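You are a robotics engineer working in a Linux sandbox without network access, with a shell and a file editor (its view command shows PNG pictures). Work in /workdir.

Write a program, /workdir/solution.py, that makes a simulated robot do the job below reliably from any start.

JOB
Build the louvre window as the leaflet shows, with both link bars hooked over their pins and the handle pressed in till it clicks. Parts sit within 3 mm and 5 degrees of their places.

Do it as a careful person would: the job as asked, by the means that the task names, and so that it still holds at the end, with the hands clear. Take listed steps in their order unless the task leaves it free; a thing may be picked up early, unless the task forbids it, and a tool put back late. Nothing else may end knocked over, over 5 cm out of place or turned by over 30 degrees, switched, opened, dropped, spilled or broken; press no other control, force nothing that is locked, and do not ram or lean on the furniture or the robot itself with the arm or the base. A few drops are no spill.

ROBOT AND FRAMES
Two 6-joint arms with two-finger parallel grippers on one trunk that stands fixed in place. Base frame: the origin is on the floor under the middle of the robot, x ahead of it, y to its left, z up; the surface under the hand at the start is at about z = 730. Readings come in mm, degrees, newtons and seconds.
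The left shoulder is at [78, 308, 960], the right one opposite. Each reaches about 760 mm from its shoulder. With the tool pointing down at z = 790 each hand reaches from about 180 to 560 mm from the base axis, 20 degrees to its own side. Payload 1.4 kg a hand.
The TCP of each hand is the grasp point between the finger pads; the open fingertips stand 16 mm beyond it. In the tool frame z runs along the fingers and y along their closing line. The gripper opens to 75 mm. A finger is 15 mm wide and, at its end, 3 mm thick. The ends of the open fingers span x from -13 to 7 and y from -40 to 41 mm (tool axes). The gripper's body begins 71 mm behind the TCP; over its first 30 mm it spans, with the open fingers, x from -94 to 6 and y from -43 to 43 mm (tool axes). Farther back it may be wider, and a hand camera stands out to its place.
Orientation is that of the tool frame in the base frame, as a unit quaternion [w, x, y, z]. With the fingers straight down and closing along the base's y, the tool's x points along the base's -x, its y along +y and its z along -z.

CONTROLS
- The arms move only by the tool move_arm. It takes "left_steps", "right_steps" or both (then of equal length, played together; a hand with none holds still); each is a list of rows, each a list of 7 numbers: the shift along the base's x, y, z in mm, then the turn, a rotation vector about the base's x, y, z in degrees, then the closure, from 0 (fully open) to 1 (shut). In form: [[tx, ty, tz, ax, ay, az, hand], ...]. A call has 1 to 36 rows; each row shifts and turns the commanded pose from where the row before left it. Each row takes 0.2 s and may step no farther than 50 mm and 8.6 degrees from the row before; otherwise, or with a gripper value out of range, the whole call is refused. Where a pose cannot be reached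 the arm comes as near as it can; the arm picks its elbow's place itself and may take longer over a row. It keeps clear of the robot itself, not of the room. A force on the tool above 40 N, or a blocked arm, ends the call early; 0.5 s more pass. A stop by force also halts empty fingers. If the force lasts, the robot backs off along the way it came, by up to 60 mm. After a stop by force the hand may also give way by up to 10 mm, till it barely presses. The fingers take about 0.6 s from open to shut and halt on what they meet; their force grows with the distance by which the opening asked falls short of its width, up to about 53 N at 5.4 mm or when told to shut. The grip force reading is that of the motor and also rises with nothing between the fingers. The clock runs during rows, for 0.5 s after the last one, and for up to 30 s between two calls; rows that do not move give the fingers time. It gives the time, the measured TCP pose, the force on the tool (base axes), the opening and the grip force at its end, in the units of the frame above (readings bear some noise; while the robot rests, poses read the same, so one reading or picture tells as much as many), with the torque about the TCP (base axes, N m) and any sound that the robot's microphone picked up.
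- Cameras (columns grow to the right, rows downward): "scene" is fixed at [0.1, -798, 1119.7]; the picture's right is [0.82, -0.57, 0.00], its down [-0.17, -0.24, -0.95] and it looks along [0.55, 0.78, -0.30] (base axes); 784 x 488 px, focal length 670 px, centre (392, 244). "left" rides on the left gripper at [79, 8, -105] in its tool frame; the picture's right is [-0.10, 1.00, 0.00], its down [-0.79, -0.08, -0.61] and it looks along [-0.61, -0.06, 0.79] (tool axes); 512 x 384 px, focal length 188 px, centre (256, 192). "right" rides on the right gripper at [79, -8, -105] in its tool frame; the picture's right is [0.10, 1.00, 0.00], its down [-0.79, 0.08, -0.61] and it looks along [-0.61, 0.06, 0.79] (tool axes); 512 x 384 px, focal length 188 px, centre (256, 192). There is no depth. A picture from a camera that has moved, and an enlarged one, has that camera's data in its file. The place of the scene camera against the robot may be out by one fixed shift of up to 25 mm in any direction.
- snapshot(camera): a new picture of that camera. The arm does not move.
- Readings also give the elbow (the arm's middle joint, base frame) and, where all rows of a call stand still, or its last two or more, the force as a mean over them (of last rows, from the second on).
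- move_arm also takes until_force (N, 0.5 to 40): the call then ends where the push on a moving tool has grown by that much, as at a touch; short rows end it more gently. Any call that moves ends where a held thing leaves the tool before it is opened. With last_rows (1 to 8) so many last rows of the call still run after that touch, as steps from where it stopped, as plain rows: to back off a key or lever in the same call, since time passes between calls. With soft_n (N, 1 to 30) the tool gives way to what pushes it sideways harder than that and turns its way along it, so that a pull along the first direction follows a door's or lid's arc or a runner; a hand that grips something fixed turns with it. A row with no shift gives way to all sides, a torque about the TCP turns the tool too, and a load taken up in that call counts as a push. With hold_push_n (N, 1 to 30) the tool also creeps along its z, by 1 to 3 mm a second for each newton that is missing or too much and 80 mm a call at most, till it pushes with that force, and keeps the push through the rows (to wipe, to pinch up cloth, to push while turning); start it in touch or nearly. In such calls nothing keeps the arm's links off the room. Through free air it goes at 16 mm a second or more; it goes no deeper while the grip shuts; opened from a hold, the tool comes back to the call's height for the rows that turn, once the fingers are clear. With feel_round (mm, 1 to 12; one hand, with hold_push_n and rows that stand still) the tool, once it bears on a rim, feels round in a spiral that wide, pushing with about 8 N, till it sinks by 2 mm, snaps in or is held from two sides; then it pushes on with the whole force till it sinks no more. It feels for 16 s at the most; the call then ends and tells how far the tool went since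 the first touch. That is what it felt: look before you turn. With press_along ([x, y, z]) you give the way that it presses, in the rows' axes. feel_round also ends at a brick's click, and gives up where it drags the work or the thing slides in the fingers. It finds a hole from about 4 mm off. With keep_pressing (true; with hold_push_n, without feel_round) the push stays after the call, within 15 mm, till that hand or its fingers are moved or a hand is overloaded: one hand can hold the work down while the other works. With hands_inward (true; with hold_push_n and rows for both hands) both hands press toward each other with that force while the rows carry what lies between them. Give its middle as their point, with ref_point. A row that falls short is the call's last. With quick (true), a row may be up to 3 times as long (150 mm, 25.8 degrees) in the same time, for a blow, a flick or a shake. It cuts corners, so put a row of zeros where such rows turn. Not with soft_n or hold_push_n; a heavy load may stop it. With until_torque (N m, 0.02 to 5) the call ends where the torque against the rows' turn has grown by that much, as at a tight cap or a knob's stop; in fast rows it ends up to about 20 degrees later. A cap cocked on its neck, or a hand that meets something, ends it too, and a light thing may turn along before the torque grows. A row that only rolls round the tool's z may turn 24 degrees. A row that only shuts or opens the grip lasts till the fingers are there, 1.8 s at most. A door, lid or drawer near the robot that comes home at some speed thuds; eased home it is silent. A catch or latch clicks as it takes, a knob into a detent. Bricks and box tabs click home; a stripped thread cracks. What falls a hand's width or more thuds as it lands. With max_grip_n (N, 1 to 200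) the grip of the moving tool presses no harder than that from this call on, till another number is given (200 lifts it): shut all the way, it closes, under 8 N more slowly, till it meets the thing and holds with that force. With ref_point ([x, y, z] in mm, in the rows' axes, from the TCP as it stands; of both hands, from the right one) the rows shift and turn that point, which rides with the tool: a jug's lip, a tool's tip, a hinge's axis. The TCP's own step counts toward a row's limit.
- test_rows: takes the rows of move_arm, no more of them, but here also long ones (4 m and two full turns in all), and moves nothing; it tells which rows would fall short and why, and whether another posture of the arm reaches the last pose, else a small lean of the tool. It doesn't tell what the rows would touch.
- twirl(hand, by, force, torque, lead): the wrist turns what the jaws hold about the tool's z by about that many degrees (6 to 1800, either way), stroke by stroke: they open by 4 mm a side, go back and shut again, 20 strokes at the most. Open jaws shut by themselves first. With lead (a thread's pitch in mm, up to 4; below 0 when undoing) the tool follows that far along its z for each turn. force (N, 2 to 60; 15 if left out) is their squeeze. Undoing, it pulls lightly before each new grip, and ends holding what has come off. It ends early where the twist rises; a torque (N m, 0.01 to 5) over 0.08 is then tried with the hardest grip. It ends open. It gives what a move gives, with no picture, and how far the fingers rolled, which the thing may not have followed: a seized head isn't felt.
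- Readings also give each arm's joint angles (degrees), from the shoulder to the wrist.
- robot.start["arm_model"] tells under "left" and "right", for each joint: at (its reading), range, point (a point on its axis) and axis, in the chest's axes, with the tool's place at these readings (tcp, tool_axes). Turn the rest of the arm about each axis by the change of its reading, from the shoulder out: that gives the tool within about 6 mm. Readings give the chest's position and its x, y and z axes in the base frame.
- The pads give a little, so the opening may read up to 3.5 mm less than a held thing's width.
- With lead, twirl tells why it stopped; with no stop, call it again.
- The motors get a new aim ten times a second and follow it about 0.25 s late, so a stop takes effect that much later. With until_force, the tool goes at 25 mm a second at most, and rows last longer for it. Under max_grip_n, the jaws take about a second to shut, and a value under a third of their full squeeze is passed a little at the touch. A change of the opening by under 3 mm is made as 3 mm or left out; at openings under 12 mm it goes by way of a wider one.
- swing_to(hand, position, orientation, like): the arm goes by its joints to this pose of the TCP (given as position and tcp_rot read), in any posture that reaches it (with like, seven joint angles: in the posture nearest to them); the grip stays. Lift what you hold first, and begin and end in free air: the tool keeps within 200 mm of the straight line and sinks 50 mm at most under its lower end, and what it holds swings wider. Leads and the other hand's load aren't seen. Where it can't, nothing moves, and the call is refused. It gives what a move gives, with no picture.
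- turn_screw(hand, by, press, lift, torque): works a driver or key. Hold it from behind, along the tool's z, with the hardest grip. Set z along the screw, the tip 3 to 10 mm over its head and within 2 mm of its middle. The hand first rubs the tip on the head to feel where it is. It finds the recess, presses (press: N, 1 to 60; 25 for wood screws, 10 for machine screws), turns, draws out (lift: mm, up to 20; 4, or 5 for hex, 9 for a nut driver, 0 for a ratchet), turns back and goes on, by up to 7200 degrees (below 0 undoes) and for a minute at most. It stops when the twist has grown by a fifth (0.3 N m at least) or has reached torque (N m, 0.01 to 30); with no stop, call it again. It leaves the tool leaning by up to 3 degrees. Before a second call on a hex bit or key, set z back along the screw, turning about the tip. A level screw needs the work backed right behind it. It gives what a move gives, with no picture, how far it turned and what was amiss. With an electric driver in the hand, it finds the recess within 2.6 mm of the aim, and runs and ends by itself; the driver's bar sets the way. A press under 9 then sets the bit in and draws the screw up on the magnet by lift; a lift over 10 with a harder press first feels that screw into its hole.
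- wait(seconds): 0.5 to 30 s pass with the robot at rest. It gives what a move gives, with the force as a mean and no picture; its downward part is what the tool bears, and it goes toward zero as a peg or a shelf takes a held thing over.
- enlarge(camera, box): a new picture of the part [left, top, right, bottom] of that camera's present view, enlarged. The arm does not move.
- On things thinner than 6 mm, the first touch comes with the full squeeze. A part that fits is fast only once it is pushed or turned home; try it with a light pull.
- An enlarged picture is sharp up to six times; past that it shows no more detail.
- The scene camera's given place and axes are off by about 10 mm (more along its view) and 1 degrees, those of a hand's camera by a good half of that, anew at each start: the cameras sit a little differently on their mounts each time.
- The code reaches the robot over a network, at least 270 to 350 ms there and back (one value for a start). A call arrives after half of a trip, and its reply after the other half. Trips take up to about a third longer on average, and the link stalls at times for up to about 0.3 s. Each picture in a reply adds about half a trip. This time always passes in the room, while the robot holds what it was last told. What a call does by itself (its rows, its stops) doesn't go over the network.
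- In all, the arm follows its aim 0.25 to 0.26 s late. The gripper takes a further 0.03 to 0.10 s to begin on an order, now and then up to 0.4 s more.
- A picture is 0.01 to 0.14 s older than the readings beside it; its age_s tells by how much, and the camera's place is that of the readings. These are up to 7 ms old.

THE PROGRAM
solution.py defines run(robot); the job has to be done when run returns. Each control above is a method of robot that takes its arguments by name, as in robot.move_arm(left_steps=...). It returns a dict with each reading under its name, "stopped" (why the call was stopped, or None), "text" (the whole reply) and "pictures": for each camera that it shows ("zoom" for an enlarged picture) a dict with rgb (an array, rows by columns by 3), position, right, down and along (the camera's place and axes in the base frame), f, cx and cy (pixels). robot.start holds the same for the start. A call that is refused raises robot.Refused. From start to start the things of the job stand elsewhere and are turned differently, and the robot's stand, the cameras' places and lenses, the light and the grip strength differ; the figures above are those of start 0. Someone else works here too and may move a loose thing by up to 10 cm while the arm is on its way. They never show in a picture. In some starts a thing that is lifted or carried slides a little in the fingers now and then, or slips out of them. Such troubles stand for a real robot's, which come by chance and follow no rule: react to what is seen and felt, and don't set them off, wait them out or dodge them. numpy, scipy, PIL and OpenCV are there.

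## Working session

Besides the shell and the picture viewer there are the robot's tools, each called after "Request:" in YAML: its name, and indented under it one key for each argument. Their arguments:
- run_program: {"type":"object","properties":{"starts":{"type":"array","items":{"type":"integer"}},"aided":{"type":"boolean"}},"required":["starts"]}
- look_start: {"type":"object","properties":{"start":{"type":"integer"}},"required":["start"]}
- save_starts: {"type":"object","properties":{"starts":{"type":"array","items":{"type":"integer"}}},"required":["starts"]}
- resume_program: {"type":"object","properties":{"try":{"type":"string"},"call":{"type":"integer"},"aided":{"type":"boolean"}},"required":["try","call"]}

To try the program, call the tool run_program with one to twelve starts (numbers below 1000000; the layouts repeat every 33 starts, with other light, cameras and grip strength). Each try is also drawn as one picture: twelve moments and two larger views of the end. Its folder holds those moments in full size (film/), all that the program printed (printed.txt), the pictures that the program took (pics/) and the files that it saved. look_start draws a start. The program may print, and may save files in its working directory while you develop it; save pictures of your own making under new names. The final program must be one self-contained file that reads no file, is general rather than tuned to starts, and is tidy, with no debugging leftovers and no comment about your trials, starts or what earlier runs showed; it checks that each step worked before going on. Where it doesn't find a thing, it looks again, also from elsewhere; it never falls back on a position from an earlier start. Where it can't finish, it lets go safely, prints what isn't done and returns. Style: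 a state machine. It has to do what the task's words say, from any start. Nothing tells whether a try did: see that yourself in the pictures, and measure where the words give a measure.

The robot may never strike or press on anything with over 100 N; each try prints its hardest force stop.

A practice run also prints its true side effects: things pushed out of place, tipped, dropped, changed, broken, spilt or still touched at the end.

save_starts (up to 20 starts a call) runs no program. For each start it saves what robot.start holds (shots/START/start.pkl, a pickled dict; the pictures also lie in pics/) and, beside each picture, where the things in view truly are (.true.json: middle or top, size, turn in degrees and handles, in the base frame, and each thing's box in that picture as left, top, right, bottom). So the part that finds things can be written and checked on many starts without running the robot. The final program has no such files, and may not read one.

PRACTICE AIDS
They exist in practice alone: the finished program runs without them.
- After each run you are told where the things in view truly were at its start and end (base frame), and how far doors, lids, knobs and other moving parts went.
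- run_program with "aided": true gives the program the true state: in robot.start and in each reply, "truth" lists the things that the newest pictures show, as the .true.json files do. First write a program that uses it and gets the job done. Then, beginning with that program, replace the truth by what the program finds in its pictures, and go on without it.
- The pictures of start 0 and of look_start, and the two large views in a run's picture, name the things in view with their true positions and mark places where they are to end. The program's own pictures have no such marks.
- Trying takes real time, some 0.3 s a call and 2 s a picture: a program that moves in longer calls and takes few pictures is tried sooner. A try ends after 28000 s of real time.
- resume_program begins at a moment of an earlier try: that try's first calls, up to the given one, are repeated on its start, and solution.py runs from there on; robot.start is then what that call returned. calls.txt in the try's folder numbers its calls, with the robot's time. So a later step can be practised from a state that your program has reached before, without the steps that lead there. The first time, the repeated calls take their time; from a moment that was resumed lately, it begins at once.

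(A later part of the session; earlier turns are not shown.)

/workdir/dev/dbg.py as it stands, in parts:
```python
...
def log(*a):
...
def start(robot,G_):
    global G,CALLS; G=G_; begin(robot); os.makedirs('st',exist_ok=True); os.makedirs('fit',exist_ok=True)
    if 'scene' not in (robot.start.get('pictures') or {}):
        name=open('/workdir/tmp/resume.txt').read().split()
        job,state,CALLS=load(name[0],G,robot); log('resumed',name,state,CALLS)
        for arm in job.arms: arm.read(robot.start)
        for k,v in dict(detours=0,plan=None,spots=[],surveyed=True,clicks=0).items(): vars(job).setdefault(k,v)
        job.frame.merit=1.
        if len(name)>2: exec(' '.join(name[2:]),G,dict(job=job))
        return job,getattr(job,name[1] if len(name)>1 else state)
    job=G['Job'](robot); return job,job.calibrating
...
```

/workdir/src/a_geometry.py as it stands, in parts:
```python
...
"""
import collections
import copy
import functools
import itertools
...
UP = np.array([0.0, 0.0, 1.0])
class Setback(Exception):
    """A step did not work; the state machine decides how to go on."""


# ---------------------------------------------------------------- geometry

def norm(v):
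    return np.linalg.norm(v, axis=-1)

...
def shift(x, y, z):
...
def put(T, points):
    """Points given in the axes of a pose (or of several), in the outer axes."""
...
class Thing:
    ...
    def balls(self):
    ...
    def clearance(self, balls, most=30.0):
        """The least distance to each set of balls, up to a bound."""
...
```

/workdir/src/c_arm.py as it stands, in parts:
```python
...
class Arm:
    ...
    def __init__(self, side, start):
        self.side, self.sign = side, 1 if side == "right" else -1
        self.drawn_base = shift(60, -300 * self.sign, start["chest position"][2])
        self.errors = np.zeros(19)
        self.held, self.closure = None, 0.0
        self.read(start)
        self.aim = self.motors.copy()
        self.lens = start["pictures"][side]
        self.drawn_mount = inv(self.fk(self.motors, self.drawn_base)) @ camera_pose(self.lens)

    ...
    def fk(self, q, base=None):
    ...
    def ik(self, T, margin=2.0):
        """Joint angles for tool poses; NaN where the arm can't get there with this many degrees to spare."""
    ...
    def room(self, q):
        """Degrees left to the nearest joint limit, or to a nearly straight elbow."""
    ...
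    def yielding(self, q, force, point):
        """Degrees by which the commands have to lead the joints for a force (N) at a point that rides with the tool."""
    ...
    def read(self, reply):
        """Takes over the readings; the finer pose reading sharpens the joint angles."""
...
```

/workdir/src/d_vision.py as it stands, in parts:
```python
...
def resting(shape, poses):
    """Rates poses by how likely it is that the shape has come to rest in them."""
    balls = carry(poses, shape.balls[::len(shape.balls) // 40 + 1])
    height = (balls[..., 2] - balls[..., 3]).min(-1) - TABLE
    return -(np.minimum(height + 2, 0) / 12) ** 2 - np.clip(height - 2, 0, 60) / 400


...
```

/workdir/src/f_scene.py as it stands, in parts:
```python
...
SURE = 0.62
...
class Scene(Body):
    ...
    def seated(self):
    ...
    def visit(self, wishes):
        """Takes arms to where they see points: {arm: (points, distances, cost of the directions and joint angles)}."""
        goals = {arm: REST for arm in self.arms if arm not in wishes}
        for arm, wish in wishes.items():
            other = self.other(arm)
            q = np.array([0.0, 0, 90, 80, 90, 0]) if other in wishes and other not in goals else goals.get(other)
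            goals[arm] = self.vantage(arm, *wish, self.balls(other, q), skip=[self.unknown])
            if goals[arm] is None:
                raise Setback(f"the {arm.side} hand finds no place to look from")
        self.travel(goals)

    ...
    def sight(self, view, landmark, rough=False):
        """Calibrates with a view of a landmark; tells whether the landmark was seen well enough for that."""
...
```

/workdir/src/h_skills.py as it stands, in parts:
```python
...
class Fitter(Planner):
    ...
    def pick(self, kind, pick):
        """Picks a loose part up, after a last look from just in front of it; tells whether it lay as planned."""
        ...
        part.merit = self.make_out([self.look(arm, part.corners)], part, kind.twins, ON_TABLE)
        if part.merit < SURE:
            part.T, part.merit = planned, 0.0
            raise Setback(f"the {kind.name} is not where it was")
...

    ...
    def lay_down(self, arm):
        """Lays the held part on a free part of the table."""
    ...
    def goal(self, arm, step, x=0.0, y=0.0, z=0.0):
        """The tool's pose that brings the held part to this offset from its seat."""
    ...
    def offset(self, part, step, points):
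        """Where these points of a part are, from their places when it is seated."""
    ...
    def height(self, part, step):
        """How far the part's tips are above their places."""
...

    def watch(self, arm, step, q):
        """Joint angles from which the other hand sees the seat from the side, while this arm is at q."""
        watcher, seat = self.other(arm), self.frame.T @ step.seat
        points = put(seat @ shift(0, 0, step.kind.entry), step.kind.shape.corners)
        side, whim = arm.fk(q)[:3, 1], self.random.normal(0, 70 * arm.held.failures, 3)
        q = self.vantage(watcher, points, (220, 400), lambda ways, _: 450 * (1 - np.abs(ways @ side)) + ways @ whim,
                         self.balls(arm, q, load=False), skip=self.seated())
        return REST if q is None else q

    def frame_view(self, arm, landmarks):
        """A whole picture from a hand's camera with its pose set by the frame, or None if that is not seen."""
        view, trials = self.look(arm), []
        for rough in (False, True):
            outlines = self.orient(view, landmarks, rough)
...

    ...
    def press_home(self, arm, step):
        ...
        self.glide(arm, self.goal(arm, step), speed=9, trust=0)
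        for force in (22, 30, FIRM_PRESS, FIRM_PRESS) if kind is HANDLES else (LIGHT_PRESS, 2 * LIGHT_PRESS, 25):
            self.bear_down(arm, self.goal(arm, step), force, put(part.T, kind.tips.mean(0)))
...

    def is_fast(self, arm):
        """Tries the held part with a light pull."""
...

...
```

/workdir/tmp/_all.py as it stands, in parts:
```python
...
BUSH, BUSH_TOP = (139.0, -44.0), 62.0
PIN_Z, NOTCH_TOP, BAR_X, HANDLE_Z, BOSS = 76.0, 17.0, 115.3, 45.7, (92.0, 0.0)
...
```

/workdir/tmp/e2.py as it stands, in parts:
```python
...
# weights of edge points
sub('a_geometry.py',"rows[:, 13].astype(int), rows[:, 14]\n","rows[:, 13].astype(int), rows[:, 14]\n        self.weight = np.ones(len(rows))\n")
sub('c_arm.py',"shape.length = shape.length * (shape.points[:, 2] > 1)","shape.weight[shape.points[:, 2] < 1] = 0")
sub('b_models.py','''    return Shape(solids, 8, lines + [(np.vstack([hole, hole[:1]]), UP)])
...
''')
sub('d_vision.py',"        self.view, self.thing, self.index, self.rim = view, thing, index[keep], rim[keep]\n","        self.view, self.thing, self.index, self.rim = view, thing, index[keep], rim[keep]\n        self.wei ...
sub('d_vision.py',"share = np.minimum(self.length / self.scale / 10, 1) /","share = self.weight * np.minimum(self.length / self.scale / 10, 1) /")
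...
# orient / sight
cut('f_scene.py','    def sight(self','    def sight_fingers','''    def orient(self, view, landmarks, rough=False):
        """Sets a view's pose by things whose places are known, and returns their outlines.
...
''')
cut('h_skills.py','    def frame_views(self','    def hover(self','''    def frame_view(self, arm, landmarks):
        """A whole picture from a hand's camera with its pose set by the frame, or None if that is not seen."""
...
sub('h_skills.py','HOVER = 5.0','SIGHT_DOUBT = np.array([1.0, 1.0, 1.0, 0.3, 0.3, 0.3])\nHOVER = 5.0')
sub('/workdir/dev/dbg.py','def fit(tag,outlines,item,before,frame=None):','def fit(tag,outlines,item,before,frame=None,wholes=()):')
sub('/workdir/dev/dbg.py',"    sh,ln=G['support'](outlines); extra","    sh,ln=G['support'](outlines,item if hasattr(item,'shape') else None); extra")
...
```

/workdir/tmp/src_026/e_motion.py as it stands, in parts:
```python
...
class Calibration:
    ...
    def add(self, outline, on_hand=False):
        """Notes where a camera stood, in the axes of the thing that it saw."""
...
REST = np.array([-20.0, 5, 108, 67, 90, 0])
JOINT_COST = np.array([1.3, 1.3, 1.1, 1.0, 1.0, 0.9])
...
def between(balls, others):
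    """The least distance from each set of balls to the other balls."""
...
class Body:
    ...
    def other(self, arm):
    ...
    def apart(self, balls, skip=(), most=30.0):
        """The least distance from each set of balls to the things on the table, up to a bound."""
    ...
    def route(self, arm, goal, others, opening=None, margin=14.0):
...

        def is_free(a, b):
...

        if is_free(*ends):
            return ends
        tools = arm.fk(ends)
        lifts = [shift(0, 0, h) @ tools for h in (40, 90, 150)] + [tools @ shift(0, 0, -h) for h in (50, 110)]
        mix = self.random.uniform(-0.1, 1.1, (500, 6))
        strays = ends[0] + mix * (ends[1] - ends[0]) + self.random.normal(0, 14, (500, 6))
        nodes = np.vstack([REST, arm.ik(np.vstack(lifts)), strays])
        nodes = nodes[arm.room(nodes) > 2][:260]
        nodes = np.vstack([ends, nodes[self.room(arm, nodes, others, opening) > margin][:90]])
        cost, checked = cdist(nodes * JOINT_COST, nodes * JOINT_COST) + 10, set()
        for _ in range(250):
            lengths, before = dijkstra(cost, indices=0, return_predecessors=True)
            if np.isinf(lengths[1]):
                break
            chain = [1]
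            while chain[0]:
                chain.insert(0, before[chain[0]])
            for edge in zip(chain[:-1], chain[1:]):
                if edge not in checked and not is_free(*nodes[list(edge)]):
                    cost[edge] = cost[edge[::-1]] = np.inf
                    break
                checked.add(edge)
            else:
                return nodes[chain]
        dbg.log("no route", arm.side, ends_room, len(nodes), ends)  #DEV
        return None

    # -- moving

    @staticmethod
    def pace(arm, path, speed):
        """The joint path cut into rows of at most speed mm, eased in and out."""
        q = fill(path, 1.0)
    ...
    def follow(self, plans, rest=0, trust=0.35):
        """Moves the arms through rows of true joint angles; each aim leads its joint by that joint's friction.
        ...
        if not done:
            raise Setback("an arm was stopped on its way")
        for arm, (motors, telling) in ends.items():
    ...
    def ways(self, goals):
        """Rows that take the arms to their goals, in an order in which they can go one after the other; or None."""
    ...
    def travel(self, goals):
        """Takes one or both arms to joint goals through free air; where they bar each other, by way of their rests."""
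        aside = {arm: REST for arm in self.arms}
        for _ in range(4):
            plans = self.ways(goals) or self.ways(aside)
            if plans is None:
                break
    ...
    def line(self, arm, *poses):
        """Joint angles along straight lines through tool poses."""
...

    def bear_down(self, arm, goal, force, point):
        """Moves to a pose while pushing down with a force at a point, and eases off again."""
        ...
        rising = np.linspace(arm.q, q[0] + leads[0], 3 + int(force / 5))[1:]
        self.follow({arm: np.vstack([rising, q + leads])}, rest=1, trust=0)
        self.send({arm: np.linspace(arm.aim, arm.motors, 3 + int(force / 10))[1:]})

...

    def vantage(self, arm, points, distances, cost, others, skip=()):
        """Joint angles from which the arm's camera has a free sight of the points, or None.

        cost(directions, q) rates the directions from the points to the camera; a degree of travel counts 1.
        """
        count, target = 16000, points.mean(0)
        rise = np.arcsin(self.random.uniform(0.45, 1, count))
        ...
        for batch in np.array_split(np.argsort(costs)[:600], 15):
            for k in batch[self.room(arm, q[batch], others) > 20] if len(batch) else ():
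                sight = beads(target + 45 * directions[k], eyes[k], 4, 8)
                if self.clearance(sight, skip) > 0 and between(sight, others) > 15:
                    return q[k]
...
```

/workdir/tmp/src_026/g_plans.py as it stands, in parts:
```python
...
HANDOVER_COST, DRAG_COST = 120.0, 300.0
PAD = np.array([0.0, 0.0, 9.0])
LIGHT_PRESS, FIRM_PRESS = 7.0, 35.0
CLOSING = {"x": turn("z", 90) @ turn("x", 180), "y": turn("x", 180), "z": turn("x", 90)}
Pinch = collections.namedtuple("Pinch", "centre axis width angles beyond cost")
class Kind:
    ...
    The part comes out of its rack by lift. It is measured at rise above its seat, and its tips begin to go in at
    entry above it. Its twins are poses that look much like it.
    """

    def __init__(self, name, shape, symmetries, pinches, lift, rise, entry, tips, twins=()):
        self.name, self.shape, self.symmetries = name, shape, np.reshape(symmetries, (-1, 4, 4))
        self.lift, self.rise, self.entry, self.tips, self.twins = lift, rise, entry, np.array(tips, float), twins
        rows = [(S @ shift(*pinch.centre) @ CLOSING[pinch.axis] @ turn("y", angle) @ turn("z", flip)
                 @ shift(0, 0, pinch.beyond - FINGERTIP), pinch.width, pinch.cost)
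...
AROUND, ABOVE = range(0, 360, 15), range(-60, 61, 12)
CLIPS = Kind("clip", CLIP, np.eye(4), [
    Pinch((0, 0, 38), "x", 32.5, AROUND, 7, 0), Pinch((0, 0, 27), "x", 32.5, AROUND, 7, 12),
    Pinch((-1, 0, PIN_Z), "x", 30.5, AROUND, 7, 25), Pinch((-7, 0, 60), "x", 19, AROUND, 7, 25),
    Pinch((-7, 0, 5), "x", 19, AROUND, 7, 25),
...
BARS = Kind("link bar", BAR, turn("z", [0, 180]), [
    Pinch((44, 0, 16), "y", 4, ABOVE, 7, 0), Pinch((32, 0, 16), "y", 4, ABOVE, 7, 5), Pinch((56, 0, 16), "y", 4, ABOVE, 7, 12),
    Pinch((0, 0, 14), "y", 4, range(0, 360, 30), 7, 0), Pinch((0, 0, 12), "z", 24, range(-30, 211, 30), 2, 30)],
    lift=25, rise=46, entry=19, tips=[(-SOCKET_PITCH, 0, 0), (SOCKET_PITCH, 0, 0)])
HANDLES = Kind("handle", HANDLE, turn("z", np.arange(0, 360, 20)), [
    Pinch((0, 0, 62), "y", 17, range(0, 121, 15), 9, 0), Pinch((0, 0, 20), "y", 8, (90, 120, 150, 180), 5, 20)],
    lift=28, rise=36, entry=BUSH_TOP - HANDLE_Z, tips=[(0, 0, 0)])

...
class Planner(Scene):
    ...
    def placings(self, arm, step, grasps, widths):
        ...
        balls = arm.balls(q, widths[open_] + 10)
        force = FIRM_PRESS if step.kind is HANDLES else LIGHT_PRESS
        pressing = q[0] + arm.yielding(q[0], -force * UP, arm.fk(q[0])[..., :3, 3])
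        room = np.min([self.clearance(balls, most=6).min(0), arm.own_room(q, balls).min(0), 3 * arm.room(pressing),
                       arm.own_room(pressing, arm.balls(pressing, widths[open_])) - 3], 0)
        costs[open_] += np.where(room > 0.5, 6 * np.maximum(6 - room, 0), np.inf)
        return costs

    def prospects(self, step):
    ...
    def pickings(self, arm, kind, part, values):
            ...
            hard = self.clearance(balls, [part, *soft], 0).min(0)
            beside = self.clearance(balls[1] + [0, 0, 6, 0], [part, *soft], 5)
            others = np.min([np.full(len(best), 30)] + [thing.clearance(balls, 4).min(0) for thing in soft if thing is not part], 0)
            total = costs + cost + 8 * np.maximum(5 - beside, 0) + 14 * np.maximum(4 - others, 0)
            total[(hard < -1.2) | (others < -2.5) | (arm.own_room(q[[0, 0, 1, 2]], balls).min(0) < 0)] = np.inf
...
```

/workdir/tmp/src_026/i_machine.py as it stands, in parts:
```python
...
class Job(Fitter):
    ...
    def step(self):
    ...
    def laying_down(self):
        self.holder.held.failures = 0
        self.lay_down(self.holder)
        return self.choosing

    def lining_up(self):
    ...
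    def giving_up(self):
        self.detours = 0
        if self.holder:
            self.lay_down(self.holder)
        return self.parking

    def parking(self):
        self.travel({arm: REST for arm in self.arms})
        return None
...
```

```bash
cd /workdir; cat > tmp/e1.py <<'E'
import sys; sys.path.insert(0,'tmp'); from ed import *
sub('a_geometry.py','import collections\n','import collections\nimport contextlib\n')
sub('a_geometry.py','''decides how to go on."""

''','''decides how to go on."""


class Stopped(Setback):
    """An arm did not get through its rows."""

''')
sub('e_motion.py','raise Setback("an arm was stopped on its way")','raise Stopped("an arm was stopped on its way")')
sub('e_motion.py','''        self.follow({arm: np.vstack([rising, q + leads])}, rest=1, trust=0)
''','''        with contextlib.suppress(Stopped):
            self.follow({arm: np.vstack([rising, q + leads])}, rest=1, trust=0)
''')
cut('e_motion.py','        for _ in range(4):\n            rows = self.pace(arm, self.line(arm, arm.tool, arm.fk(q + run_up)), 15)','    def bear_down','''        for again in range(4):
            rows = self.pace(arm, self.line(arm, arm.tool, arm.fk(q + run_up)), 15)
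            self.follow({arm: np.vstack([rows, q + np.outer([0.65, 0.35, 0.12, 0], run_up)])}, trust=0.65)
            miss = put(arm.tool, points) - put(goal, points)
            if norm(miss - 0.65 * np.outer(miss @ way, way)).max() < within:
                return
            if again and norm(miss).max() > 6:
                raise Setback(f"something is in the {arm.side} hand's way")

''')
cut('e_motion.py','        tools = arm.fk(ends)\n        lifts','    # -- moving','''        tools = arm.fk(ends)
        lifts = [shift(0, 0, h) @ tools for h in (40, 90, 150)] + [tools @ shift(0, 0, -h) for h in (50, 110)]
        nodes, more = ends, np.vstack([REST, arm.ik(np.vstack(lifts)), *arm.trail])
        cost, checked = np.zeros((0, 0)), set()
        for spread in (12, 20, 28):
            mix = np.clip(self.random.uniform(-0.4, 1.4, (500, 1)) + self.random.normal(0, 0.15, (500, 6)), 0, 1)
            more = np.vstack([more, ends[0] + mix * (ends[1] - ends[0]) + self.random.normal(0, spread, (500, 6))])
            more = more[arm.room(more) > 2][:280]
            nodes, more = np.vstack([nodes, more[self.room(arm, more, others, opening) > margin][:80]]), np.zeros((0, 6))
            known, cost = cost, cdist(nodes * JOINT_COST, nodes * JOINT_COST) ** 1.15 + 20
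            cost[:len(known), :len(known)] = known
            for _ in range(120):
                lengths, before = dijkstra(cost, indices=0, return_predecessors=True)
                if np.isinf(lengths[1]):
                    break
                chain = [1]
                while chain[0]:
                    chain.insert(0, before[chain[0]])
                for edge in zip(chain[:-1], chain[1:]):
                    if edge not in checked and not is_free(*nodes[list(edge)]):
                        cost[edge] = cost[edge[::-1]] = np.inf
                        break
                    checked.add(edge)
                else:
                    arm.trail.extend(nodes[chain])
                    return nodes[chain]
        dbg.log("no route", arm.side, ends_room, len(nodes), ends)  #DEV
        return None

''')
sub('e_motion.py','''        if is_free(*ends):
            return ends
''','''        if is_free(*ends):
            arm.trail.extend(ends)
            return ends
''')
sub('c_arm.py','self.held, self.closure = None, 0.0\n','self.held, self.closure, self.trail = None, 0.0, collections.deque(maxlen=16)\n')
sub('e_motion.py','''        aside = {arm: REST for arm in self.arms}
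        for _ in range(4):
            plans = self.ways(goals) or self.ways(aside)
''','''        for _ in range(5):
            out = [{arm: REST} for arm in self.arms if np.abs(arm.q - REST).max() > 4]
            plans = next(filter(None, map(self.ways, [goals, *out])), None)
''')
sub('e_motion.py','''    def vantage(self, arm, points, distances, cost, others, skip=()):''','''    def vantage(self, arm, points, distances, cost, others, skip=()):''')
sub('e_motion.py','''a degree of travel counts 1.
''','''a degree of travel counts 1.
        The others are the other arm's balls in each of its postures; in the first it must not block the sight.
''')
sub('e_motion.py','self.room(arm, q[batch], others) > 20]','self.room(arm, q[batch], np.vstack(others)) > 20]')
sub('e_motion.py','between(sight, others) > 15','between(sight, others[0]) > 15')
sub('f_scene.py','self.vantage(arm, *wish, self.balls(other, q), skip','self.vantage(arm, *wish, [self.balls(other, q)], skip')
cut('h_skills.py','    def watch(self','    def frame_view','''    def watch(self, arm, step, q):
        """Joint angles from which the other hand sees the seat from the side, while this arm comes down from q."""
        watcher, seat = self.other(arm), self.frame.T @ step.seat
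        points = put(seat @ shift(0, 0, step.kind.entry), step.kind.shape.corners)
        down = self.line(arm, arm.fk(q), self.goal(arm, step))[-1]
        pressing = down + arm.yielding(down, -step.kind.forces[0] * UP, arm.fk(down)[:3, 3])
        worker = self.balls(arm, np.array([q, (q + down) / 2, down, pressing]), load=False)
        side, whim = arm.fk(q)[:3, 1], self.random.normal(0, 80 * bool(arm.held.failures), 3)
        q = self.vantage(watcher, points, (220, 400), lambda ways, _: 450 * (1 - np.abs(ways @ side)) + ways @ whim,
                         worker, skip=self.seated())
        return REST if q is None else q

''')
cut('h_skills.py','        for force in (22, 30','    def is_fast','''        for force in kind.forces:
            self.bear_down(arm, self.goal(arm, step), force, put(part.T, kind.tips.mean(0)))
            dbg.log("pressed", force, self.clicks - clicks, self.offset(part, step, kind.tips).ravel(), arm.force)  #DEV
            if self.clicks > clicks if kind is HANDLES else self.height(part, step) < 3:
                return
        if not (self.is_fast(arm) if kind is HANDLES else self.height(part, step) < 7):
            raise Setback(f"the {kind.name} does not go home")

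''')
sub('g_plans.py','LIGHT_PRESS, FIRM_PRESS = 7.0, 35.0\n','')
sub('g_plans.py','''    entry above it. Its twins are poses that look much like it.
''','''    entry above it; it is pressed home with one of the forces (N) after the other. Its twins are poses that look much
    like it.
''')
sub('g_plans.py','''entry, tips, twins=()):''','''entry, tips, forces=(7, 12), twins=()):''')
sub('g_plans.py','''        self.lift, self.rise, self.entry, self.tips, self.twins = lift, rise, entry, np.array(tips, float), twins
''','''        self.lift, self.rise, self.entry, self.tips = lift, rise, entry, np.array(tips, float)
        self.forces, self.twins = forces, twins
''')
sub('g_plans.py','entry=BUSH_TOP - HANDLE_Z, tips=[(0, 0, 0)])','entry=BUSH_TOP - HANDLE_Z, tips=[(0, 0, 0)], forces=(22, 28, 34, 34))')
sub('g_plans.py','''        force = FIRM_PRESS if step.kind is HANDLES else LIGHT_PRESS
        pressing = q[0] + arm.yielding(q[0], -force * UP, arm.fk(q[0])[..., :3, 3])
''','''        pressing = q[0] + arm.yielding(q[0], -step.kind.forces[-2] * UP, arm.fk(q[0])[..., :3, 3])
''')
sub('g_plans.py','''        costs[open_] += np.where(room > 0.5, 6 * np.maximum(6 - room, 0), np.inf)
''','''        costs[open_] += np.where(room > 0.5, 6 * np.maximum(6 - room, 0), np.inf)
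        costs[open_] += 8 * np.maximum(np.abs(pressing - q[0]).max(1) - 11, 0)
''')
sub('g_plans.py','''    Pinch((0, 0, 38), "x", 32.5, AROUND, 7, 0), Pinch((0, 0, 27), "x", 32.5, AROUND, 7, 12),
''','''    Pinch((0, 0, 36), "x", 32.5, AROUND, 7, 0), Pinch((0, 0, 27), "x", 32.5, AROUND, 7, 12),
    Pinch((0, 0, 44), "x", 32.5, AROUND, 7, 12),
''')
sub('g_plans.py','''            beside = self.clearance(balls[1] + [0, 0, 6, 0], [part, *soft], 5)
''','''            beside = self.apart(balls[1] + SWAY[:, None, None], [part, *soft], 0).min(0)
''')
sub('g_plans.py','total = costs + cost + 8 * np.maximum(5 - beside, 0) +','total = costs + cost - 28 * beside +')
sub('g_plans.py','PAD = np.array','SWAY = np.array([(x, y, 1.5, 0) for x in (-3.5, 3.5) for y in (-3.5, 3.5)])\nPAD = np.array')
sub('h_skills.py','        if part.merit < SURE:\n            part.T, part.merit = planned','        if part.merit < (0.48 if kind is BARS else SURE):\n            part.T, part.merit = planned')
sub('d_vision.py','''    return -(np.minimum(height + 2, 0) / 12) ** 2 - np.clip(height - 2, 0, 60) / 400
''','''    inward = np.maximum(200 - balls[..., 0].mean(-1), 0)
    return -(np.minimum(height + 2, 0) / 12) ** 2 - np.clip(height - 2, 0, 60) / 400 - (inward / 30) ** 2
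''')
sub('i_machine.py','''        self.lay_down(self.holder)
        return self.choosing
''','''        self.lay_down(self.holder)
        return self.relocating
''')
sub('i_machine.py','''        self.detours = 0
        if self.holder:
            self.lay_down(self.holder)
        return self.parking
''','''        self.detours = 0
        for _ in range(5):
            with contextlib.suppress(Setback):
                if self.holder:
                    self.lay_down(self.holder)
        return self.parking
''')
sub('/workdir/dev/dbg.py',"        for arm in job.arms: arm.read(robot.start)\n","        for arm in job.arms: arm.read(robot.start); vars(arm).setdefault('trail',__import__('collections').deque(maxlen=16))\n")
E
python tmp/e1.py; cat dev/world.py | head -70
cat > tmp/rt.py <<'E'
import sys,time,collections; sys.path.insert(0,'dev')
from S import *; import S as SS
dbg.G=vars(SS); dbg.log=lambda *a:0
def load(f):
    job,_,_=dbg.load(f,vars(SS))
    for a in job.arms: a.trail=collections.deque(maxlen=16)
    return job
R=np.array([60.8,73.5,42.3,47.5,146.8,-97.1]); L=np.array([33.1,50.1,60.6,38.7,107.1,26.7])
for f,goals in (('154_lining_up',lambda j:{j.right:R,j.left:L}),('189_laying_down',lambda j:{j.right:REST}),('189_laying_down',lambda j:{j.left:REST}),('223_relocating',lambda j:{j.right:REST,j.left:REST}),('237_relocating',lambda j:{j.right:REST,j.left:REST}),('237_relocating',lambda j:{j.right:REST}),('237_relocating',lambda j:{j.left:REST})):
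    job=load('runs/026_start49/st/%s.pkl'%f); out=[]
    for k in range(4):
        t=time.time(); p=job.ways(goals(job)); out.append((p and [len(v) for v in p.values()],round(time.time()-t,1)))
        for a in job.arms: a.trail.clear()
    print(f,[a.q.round() for a in job.arms],out,flush=True)
E
python tmp/rt.py
```

```text
"""Builds a Planner with true things for a layout (offline)."""
import json,glob,numpy as np
from mock import Mock
def truth(k):
    out={}
    for kk in (k,k+33,k+66):
        for f in glob.glob(f'/workdir/shots/{kk}/pics/*.true.json'):
            for t in json.load(open(f))['things']: out[t['name'],tuple(t['centre'])]=t
    return list(out.values())
def build(G,k,cls='Planner'):
    globals().update({n:v for n,v in G.items() if n not in('truth','build')})
    S=G[cls](Mock(G,k)); T=truth(k); S.things.remove(S.unknown)
    get=lambda n:[t for t in T if t['name']==n]
    f=get('louvre frame')[0]; S.frame=Thing(FRAME,shift(*f['centre'][:2],TABLE)@turn('z',f['yaw'])); S.things.append(S.frame)
    if get('louvre handle'): X,Y=np.array(get('louvre handle')[0]['centre'][:2])+[-92,557]
    else: X,Y=max(get('glass slat'),key=lambda t:t['centre'][1])['centre'][:2]
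    def add(sh,P): t=Thing(sh,P); t.merit=1; S.things.append(t); return t
    for y in (0,55,110): add(SLAT,shift(X,Y-y,736)); add(RACKS[SLAT],shift(X,Y-y,730))
    for y in (647,687): add(BAR,shift(X,Y-y,736)); add(RACKS[BAR],shift(X,Y-y,730))
    S.tray=add(TRAY,shift(X,Y-557,730)); add(HANDLE,shift(X+92,Y-557,736))
    for t in T:
        if 'leaflet' in t['name'] and t['centre'][1]<400: add(LEAFLET,shift(*t['centre'][:2],TABLE)@turn('z',t['yaw']+90)@shift(-88,0,0))
    for c in get('slat clip'):
        lying=c['tilt']>45
        P=shift(*c['centre'])@turn('z',c['yaw'])@(turn('y',-6.5)@turn('x',90) if lying else np.eye(4))@shift(*-CLIP.centre)
        t=add(CLIP,P); t.tilt=c['tilt']
    return S
154_lining_up [array([ 33.,  51.,  60.,  39., 107.,  26.]), array([ 14.,  32., 132., -53.,  38., -99.])] [(None, 19.9), (None, 26.0), (None, 19.9), (None, 17.8)]
189_laying_down [array([ 33.,  48.,  67.,  31., 108.,  26.]), array([ 61.,  73.,  44.,  46., 147., -97.])] [(None, 6.4), (None, 6.2), (None, 5.7), (None, 5.4)]
189_laying_down [array([ 33.,  48.,  67.,  31., 108.,  26.]), array([ 61.,  73.,  44.,  46., 147., -97.])] [([19], 2.1), ([20], 2.6), ([19], 1.0), ([21], 6.6)]
223_relocating [array([ 12.,  68.,  54.,  39.,  36., 110.]), array([ 48.,   7., 110.,  38., 119.,  60.])] [([11, 19], 0.3), ([11, 17], 0.3), ([11, 17], 0.3), ([11, 21], 0.3)]
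237_relocating [array([-32.,  26.,  99.,  68.,  47.,  58.]), array([-20.,   5., 108.,  67.,  90.,   0.])] [([1, 14], 0.1), ([1, 14], 0.1), ([1, 14], 0.1), ([1, 14], 0.1)]
237_relocating [array([-32.,  26.,  99.,  68.,  47.,  58.]), array([-20.,   5., 108.,  67.,  90.,   0.])] [([1], 0.0), ([1], 0.0), ([1], 0.0), ([1], 0.0)]
237_relocating [array([-32.,  26.,  99.,  68.,  47.,  58.]), array([-20.,   5., 108.,  67.,  90.,   0.])] [([14], 0.1), ([14], 0.1), ([14], 0.1), ([14], 0.1)]
```

```bash
cd /workdir; grep -c "Stopped" src/*.py; sed -n '370,430p' runs/026_start49/out.txt | cut -c1-200
```

```text
src/a_geometry.py:1
src/b_models.py:0
src/c_arm.py:0
src/d_vision.py:0
src/e_motion.py:2
src/f_scene.py:0
src/g_plans.py:0
src/h_skills.py:0
src/i_machine.py:0
[1554] STATE recovering call 222 step 0
[1558]    move left 2 to [571.9  22.3 867.6] err [-1.9 -1.  -8.1] dq [ 0.3 -1.   3.4 -3.6  1.4 -0.1] F [ 4.1 -1.3 11.5] w 29.8 
[1558] STATE relocating call 223 step 0
[1569]    move right 11 to [ 298.7 -382.   944.2] err [-1.7  2.4  4.2] dq [ 0.1 -0.7 -0.2  0.9 -0.5  0.1] F [ 0.6  0.2 -2.5] w 55.8 
[1569]    move left 10 to [491.7 291.1 968.6] err [-29.6   2.5 -93.7] dq [  1.1   0.   15.7 -13.5  11.7   5.9] F [ 2.5 -2.2 -2.2] w 29.8 
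[1576]    move right 2 to [ 298.7 -382.   944.2] err [-0.2 -0.   0.1] dq [ 0.   0.1 -0.1  0.2  0.1  0. ] F [-1.8  1.2  0.9] w 55.8 
[1576]    move left 6 to [491.7 291.1 968.6] err [-34.2   3.6 -91. ] dq [  0.5   0.6  14.7 -10.8  11.    5.2] F [-2.7 -5.4  0.4] w 29.8 
[1584]    move right 1 to [ 298.7 -382.   944.2] err [0.  0.1 0.1] dq [ 0.   0.1 -0.1  0.1 -0.   0.1] F [ 0.9 -0.7 -0.1] w 55.8 
[1584]    move left 6 to [491.7 291.1 968.6] err [-29.4   6.  -81. ] dq [  0.   -0.4  14.6 -11.5   9.5   4.3] F [-0.8 -4.7  0.9] w 29.8 
[1591]    move right 1 to [ 298.7 -382.   944.2] err [0.  0.1 0.2] dq [ 0.   0.1 -0.1  0.1 -0.   0.1] F [ 0.9 -0.7  0. ] w 55.8 
[1591]    move left 6 to [491.7 291.1 968.6] err [-31.5   4.9 -81.3] dq [  0.2  -0.4  14.5 -10.7   9.9   4.4] F [-4.2 -4.8  1.9] w 29.8 
[1591] SETBACK there is no free way for the arms
[1591] STATE recovering call 227 step 0
[1596]    move left 6 to [460.2 296.1 937.3] err [-22.8  -2.  -57.7] dq [ -0.7   1.   12.4 -11.2   0.5  -0.4] F [ 0.2 -1.8 -1.6] w 29.8 
[1596] STATE relocating call 228 step 0
[1605]    move right 1 to [ 298.7 -382.   944.2] err [-0.   0.1  0.2] dq [ 0.   0.  -0.1  0.1 -0.   0.1] F [ 0.6 -0.1 -0.7] w 55.8 
[1605]    move left 6 to [487.7 385.4 977.6] err [-26.5  20.8 -83.2] dq [-2.3  2.4  8.1 -7.5 12.5  1.5] F [-1.8 -2.   1.4] w 29.8 
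[1611]    move right 1 to [ 298.7 -382.   944.2] err [0.  0.2 0.3] dq [ 0.   0.  -0.1  0.1 -0.   0.1] F [ 1.7 -0.6 -0.3] w 55.8 
[1611]    move left 6 to [487.7 385.4 977.6] err [-24.7  18.3 -75.9] dq [-1.9  1.6  8.  -7.4 12.   0.8] F [-3.9 -3.4 -0.1] w 29.8 
[1616]    move right 1 to [ 298.7 -382.   944.2] err [0.  0.1 0.3] dq [ 0.   0.  -0.1  0.1 -0.   0.1] F [0.8 0.5 0.1] w 55.8 
[1616]    move left 4 to [487.7 385.4 977.6] err [-25.2  12.3 -66.7] dq [-1.3 -0.1  8.8 -7.3 11.5  0.8] F [-2.6 -1.3 -1.4] w 29.8 
[1621]    move right 1 to [ 298.7 -382.   944.2] err [0.  0.1 0.3] dq [ 0.   0.  -0.1  0.1 -0.   0.1] F [0.9 0.4 0.2] w 55.8 
[1621]    move left 3 to [487.7 385.4 977.6] err [-23.    6.5 -63. ] dq [-0.7 -0.5  9.2 -7.6 10.6  1.2] F [-2.5 -2.7 -1.6] w 29.8 
[1621] SETBACK there is no free way for the arms
[1621] STATE recovering call 232 step 0
[1624]    move left 3 to [464.7 391.9 934.6] err [-12.5  -6.8 -32.7] dq [-0.2  0.6  7.1 -6.2  0.  -0.7] F [ 0.   0.5 -2.2] w 29.8 
[1624] STATE relocating call 233 step 0
[1630]    move right 1 to [ 298.7 -382.   944.2] err [-0.   0.1  0.4] dq [ 0.   0.  -0.1  0.1  0.   0.1] F [ 0.7 -0.2  0.3] w 55.8 
[1630]    move left 5 to [ 406.9  337.9 1004.4] err [-18.6   9.2 -51. ] dq [ -0.8  -3.6  10.6 -11.8   9.7   4.6] F [ 0.1  0.9 -1.4] w 29.8 
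[1635]    move right 1 to [ 298.7 -382.   944.2] err [-0.   0.1  0.4] dq [ 0.   0.  -0.1  0.1  0.   0.1] F [ 0.6 -0.4 -0.8] w 55.8 
[1635]    move left 3 to [ 406.9  337.9 1004.4] err [-19.2   8.1 -56.1] dq [ -0.7  -2.5  10.7 -11.8   9.4   3.9] F [-2.1 -2.2 -1. ] w 29.8 
[1640]    move right 1 to [ 298.7 -382.   944.2] err [-0.   0.1  0.4] dq [ 0.   0.  -0.1  0.1  0.   0.1] F [ 0.3 -0.1  0.5] w 55.8 
[1640]    move left 3 to [ 406.9  337.9 1004.4] err [-18.1   2.4 -53.9] dq [ -0.   -2.6  10.8 -11.6   8.5   4.1] F [-2.4 -1.  -1.5] w 29.8 
[1643]    move right 1 to [ 298.7 -382.   944.2] err [-0.   0.1  0.4] dq [ 0.   0.  -0.1  0.1  0.   0.1] F [ 0.8 -1.2  0.3] w 55.8 
[1643]    move left 3 to [ 406.9  337.9 1004.4] err [-16.7   2.8 -54. ] dq [  0.   -1.9  10.1 -11.2   8.3   3.5] F [-0.1 -0.2 -1. ] w 29.8 
[1643] SETBACK there is no free way for the arms
[1643] STATE recovering call 237 step 0
[1643] STATE relocating call 237 step 0
[1648]    move right 1 to [ 298.7 -382.   944.2] err [-0.   0.1  0.4] dq [ 0.   0.  -0.1  0.1  0.   0.1] F [0.3 0.4 0.2] w 55.8 
[1648]    move left 4 to [394.4 373.4 944.4] err [-15.5   4.1 -53.3] dq [ -0.8   0.7   6.2 -11.4   7.7   4.1] F [ 0.4 -0.7 -0.8] w 29.8 
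[1656]    move right 1 to [ 298.7 -382.   944.2] err [-0.   0.1  0.5] dq [ 0.   0.  -0.1  0.1  0.   0.1] F [ 1.5 -0.4 -0.6] w 55.8 
[1656]    move left 7 to [394.4 373.4 944.4] err [-15.    3.7 -49. ] dq [ -0.8   0.4   5.8 -10.6   7.3   3.4] F [-1.  -1.2  0.2] w 29.8 
[1661]    move right 1 to [ 298.7 -382.   944.2] err [-0.1 -0.   0.5] dq [ 0.   0.  -0.1  0.1  0.1  0.1] F [ 0.2 -0.5  0.1] w 55.8 
[1661]    move left 4 to [394.4 373.4 944.4] err [-14.5   3.6 -45.3] dq [ -0.9   0.3   5.6 -10.    6.6   2.5] F [-1.6 -3.1 -0.2] w 29.8 
[1667]    move right 1 to [ 298.7 -382.   944.2] err [-0.1  0.1  0.5] dq [ 0.  -0.  -0.1  0.1  0.   0.1] F [ 2.1  0.1 -0.8] w 55.8 
[1667]    move left 4 to [394.4 373.4 944.4] err [-10.1  -1.  -41.5] dq [  0.2  -0.3   5.5 -10.4   6.    2.9] F [-1.6 -1.4  0.9] w 29.8 
[1667] SETBACK there is no free way for the arms
[1667] STATE recovering call 241 step 0
[1671]    move left 4 to [384.3 372.4 932.9] err [ -1.2  -2.1 -24.1] dq [ 0.1 -0.7  5.5 -9.9 -0.1 -0.3] F [ 0.5  1.8 -2. ] w 29.8 
[1671] STATE giving_up call 242 step 0
[1687]    move left 21 to [451.1 128.4 802.1] err [22.2  4.8 12.4] dq [  2.6  -1.5   5.5 -12.7  13.3  -2.9] F [-0.8  0.1 14.9] w 29.8 
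[1691]    move left 4 to [451.1 128.4 802.1] err [33.3  9.9 11.5] dq [  1.8  -0.5   5.1 -15.3  14.8  -3.1] F [ 0.1 -1.1 13.5] w 29.8 
[1696]    move left 4 to [451.1 128.4 802.1] err [41.3 12.9 10.6] dq [  0.7   0.2   3.8 -15.3  14.2  -2.2] F [ 2.5 -0.2 11.4] w 29.9 
[1701]    move left 4 to [451.1 128.4 802.1] err [32.   8.6  9.1] dq [  0.7  -1.    4.6 -13.6  10.9  -1.4] F [1.7 0.5 8.6] w 29.8 
[1701] SETBACK there is no free way for the arms
Not done: a clip in the jamb without the bush
Not done: a clip in the jamb without the bush
Not done: a clip in the jamb without the bush
Not done: a clip in the jamb with the bush
Not done: a clip in the jamb with the bush
Not done: a clip in the jamb with the bush
```

```bash
cd /workdir; sed -n '315,370p' runs/026_start49/out.txt | cut -c1-190
```

```text
[1222] SETBACK there is no free way for the arms
[1222] STATE recovering call 189 step 0
[1223] STATE routing call 189 step 0
[1223] STATE laying_down call 189 step 0
[1226] no route right [28.8 30. ] 67 [[ 60.7  73.3  43.9  46.2 146.9 -97.4]
 [-20.    5.  108.   67.   90.    0. ]]
[1226] goal blocked left [ 15.5 -52.1] 19.437896728515625
[1297]    move left 32 to [285.3 382.3 945.1] err [ 4.3 -1.9  5.1] dq [ 0.5 -0.6 -0.7  0.1 -0.1  0.9] F [1.8 0.9 0.4] w 11.2 
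[1313]    move right 26 to [ 298.7 -382.   944.2] err [-0.7  1.   0.2] dq [ 0.   0.1 -0.1  0.4 -0.3 -0.3] F [-0.3  0.  -0.3] w 55.8 
[1326]    move right 1 to [ 298.7 -382.   944.2] err [-0.5 -0.7  0.1] dq [-0.1  0.  -0.   0.1  0.1 -0.2] F [1.9 0.3 0.4] w 55.8 
[1326]    move left 20 to [261.8 296.9 823.4] err [1.4 0.6 2. ] dq [-0.9 -0.7 -0.4  0.7 -0.7 -0.7] F [-0.5  1.7  2.6] w 11.2 
[1331]    move left 7 to [261.8 296.9 778.4] err [ 2.  -1.4  0.7] dq [-0.4 -0.4 -0.6  0.6 -0.6 -0.2] F [0.9 0.1 0.4] w 11.2 
[1336]    move left 4 to [260.  263.7 814.6] err [ 1.2 -0.3  1.8] dq [-0.2 -0.7  0.1 -0.   0.  -0.1] F [-0.7 -0.3 -2.2] w 27.4 
[1336] STATE choosing call 195 step 0
[1349] picks [('left', array([ 298., -133.,  737.]), 248, 0), ('left', array([ 332., -219.,  739.]), 321, 0), ('left', array([304., -88., 737.]), 309, 0), ('left', array([551., -91., 739.]),
[1349] STATE picking call 195 step 0
[1375]    move left 24 to [ 482.8 -107.9  782.9] err [1.9 0.3 1.1] dq [-0.2 -0.  -0.1 -0.2 -0.  -0.3] F [-4.2  8.4  1.1] w 44.4 
[1380] FIT 34 part [73. 54. 39. 34.] 0.73 246 [-2.2 -0.3  4.4 -0.6 -1.2 -0.6] | err [-2.2 -1.2  3.8]
[1386]    move left 6 to [ 498.8 -103.2  766.1] err [-0.2 -0.7 -0.4] dq [ 0.1  0.3 -0.6  0.4  0.2  0.2] F [-2.4  4.2  1.6] w 44.4 
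[1388]    move left 4 to [ 512.6 -100.4  751.9] err [-1.   0.8  1.2] dq [ 0.1 -0.3  0.3  0.2  0.3 -0.2] F [-4.3  4.5  0.9] w 44.4 
[1392] closed left short 1.4 width 29.9 30.5 [ 0.9  0.5  0.8  0.2  0.1 -0. ]
[1397]    move left 6 to [513.5 -99.9 802.8] err [-0.3 -0.3  0.2] dq [ 0.   0.4 -1.   0.9 -0.1  0. ] F [ 0.5  0.1 -1.9] w 29.9 
[1397] STATE routing call 201 step 0
[1397] routing left 91.63024008030195
[1397] STATE lining_up call 201 step 0
[1397] goal blocked right [ 30.  -63.6] 30.0
[1411]    move left 18 to [555.6  25.8 869.8] err [ 0.3  0.7 -3.2] dq [-0.   0.3 -0.1  0.1  0.3  0.3] F [4.3 0.3 1. ] w 29.9 
[1418]    move right 12 to [355.2 -49.  943.3] err [ 0.9 -0.8 -2.4] dq [-0.4  0.4 -0.2  0.1 -0.6 -0.4] F [ 0.9 -0.2  1.2] w 55.8 
[1421] FIT 35 frame left 0.75 367 [-7.3  0.3  0.6 -0.3  0.3 -0.3] 
[1425] FIT 36 frame right 0.79 631 [-1.7 -5.6 -8.1 -0.1 -1.4  0.6] 
[1427] FIT 37 part [40.] 0.40 275 [-0.   0.1 -0.  -0.1 -0.1 -0.1] | in frame [-94.1  87.7 105.1] true [-112.6   89.    90. ] tilt 6 yaw -179.0
[1432] FIT 38 part [50. 32. 35. 33.] 0.50 378 [ 0.  -2.7 -2.7  5.4 -0.5  0.9] | in frame [-94.1  90.4 102.5] true [-112.6   89.    90. ] tilt 6 yaw -179.0
[1452]    move left 7 to [568.   32.7 843.8] err [ 0.1 -4.5 20.3] dq [ 0.1 -0.9 -1.1  1.  -2.7  0.2] F [-5.3  0.4  3.8] w 29.9 
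[1459]    move left 6 to [568.   32.7 843.8] err [ 1.  -4.5 19.4] dq [ 0.  -1.1 -0.1 -0.3 -2.9  0.9] F [-6.7  0.   5.8] w 29.9 
[1466]    move left 6 to [568.   32.7 843.8] err [ 0.6 -4.1 18.9] dq [ 0.  -1.2 -0.2 -0.2 -2.6  0.2] F [-3.2  0.7  6.5] w 29.9 
[1472]    move left 6 to [568.   32.7 843.8] err [ 1.3 -3.1 17.9] dq [-0.2 -0.5 -0.6 -0.4 -3.7  0.1] F [-5.1  1.6  9.2] w 29.9 
[1474] FIT 39 frame left 0.79 331 [-1.   1.7  3.6 -0.5  0.1 -0.2] 
[1479] FIT 40 frame right 0.78 632 [-6.8 -3.9  6.1  0.1 -0.6  0.5] 
[1480] FIT 41 part [61.] 0.61 434 [-0.   0.8 -0.1  0.5 -0.1 -0.3] | in frame [-106.3   92.3  104. ] true [-126.7   93.8   91. ] tilt 4 yaw 179.0
[1484] FIT 42 part [62. 57. 37. 47.] 0.62 439 [-0.1  0.7  0.5  0.5  0.3 -0.9] | in frame [-106.3   92.4  104.5] true [-126.7   93.8   91. ] tilt 4 yaw 179.0
[1484] change [-1.8  0.7  4.4] now [-0.3 -7.  54.7]
[1503]    move left 7 to [569.1  32.  839.2] err [ 1.3 -6.9 21.9] dq [ 0.1 -0.2 -1.9  0.5 -4.1  0.2] F [-4.9  0.8 10.1] w 29.8 
[1508]    move left 6 to [569.1  32.  839.2] err [ 1.8 -7.3 21.5] dq [ 0.1 -0.6 -0.9 -0.9 -4.1  0.6] F [-4.2  1.2 11.3] w 29.8 
[1514]    move left 6 to [569.1  32.  839.2] err [ 1.8 -7.  20.8] dq [ 0.1 -0.4 -0.9 -1.1 -4.5  0.4] F [-4.1  1.4 12.7] w 29.8 
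[1519]    move left 6 to [569.1  32.  839.2] err [ 2.2 -7.  20.2] dq [ 0.1  0.1 -1.8 -0.2 -4.5  0.4] F [-4.7  0.4 14. ] w 29.8 
[1522] FIT 43 frame left 0.73 274 [-1.   0.8  1.1 -0.2 -0.4  0.2] 
[1526] FIT 44 frame right 0.50 382 [  9.8  -6.3 -10.7   0.3  -0.8   0.7] 
[1527] FIT 45 part [66.] 0.66 171 [-0.   6.4 -3.2  3.3  0.1  0.2] | err [-2.3  2.8  0.2]
[1527] change [ 0.4  8.2 -2.2] now [ 2.8 -4.2 50.5]
[1535]    move left 6 to [569.1  27.4 839.9] err [ 2.1 -1.2 19.2] dq [-0.4 -0.1 -1.3 -0.1 -4.3 -0.3] F [ 0.3  1.1 14.1] w 29.8 
[1540]    move left 6 to [569.1  27.4 839.9] err [ 2.7 -3.2 18.6] dq [-0.2  0.1 -2.   0.5 -3.6  0.2] F [-2.4  1.  15.2] w 29.8 
[1545]    move left 6 to [569.1  27.4 839.9] err [ 2.2 -4.4 18.3] dq [ 0.  -0.6 -0.5 -1.1 -3.3  0.7] F [-1.5  0.6 16.2] w 29.8 
[1551]    move left 6 to [569.1  27.4 839.9] err [ 2.8 -5.1 17.8] dq [-0.   0.6 -2.6  0.5 -4.   0.2] F [-4.   1.2 17.9] w 29.8 
[1554] FIT 46 frame left 0.19 75 [-7.8  1.1 -3.3  0.4  0.4  0.4] 
[1554] SETBACK the frame is not where it was
[1554] STATE recovering call 222 step 0
```

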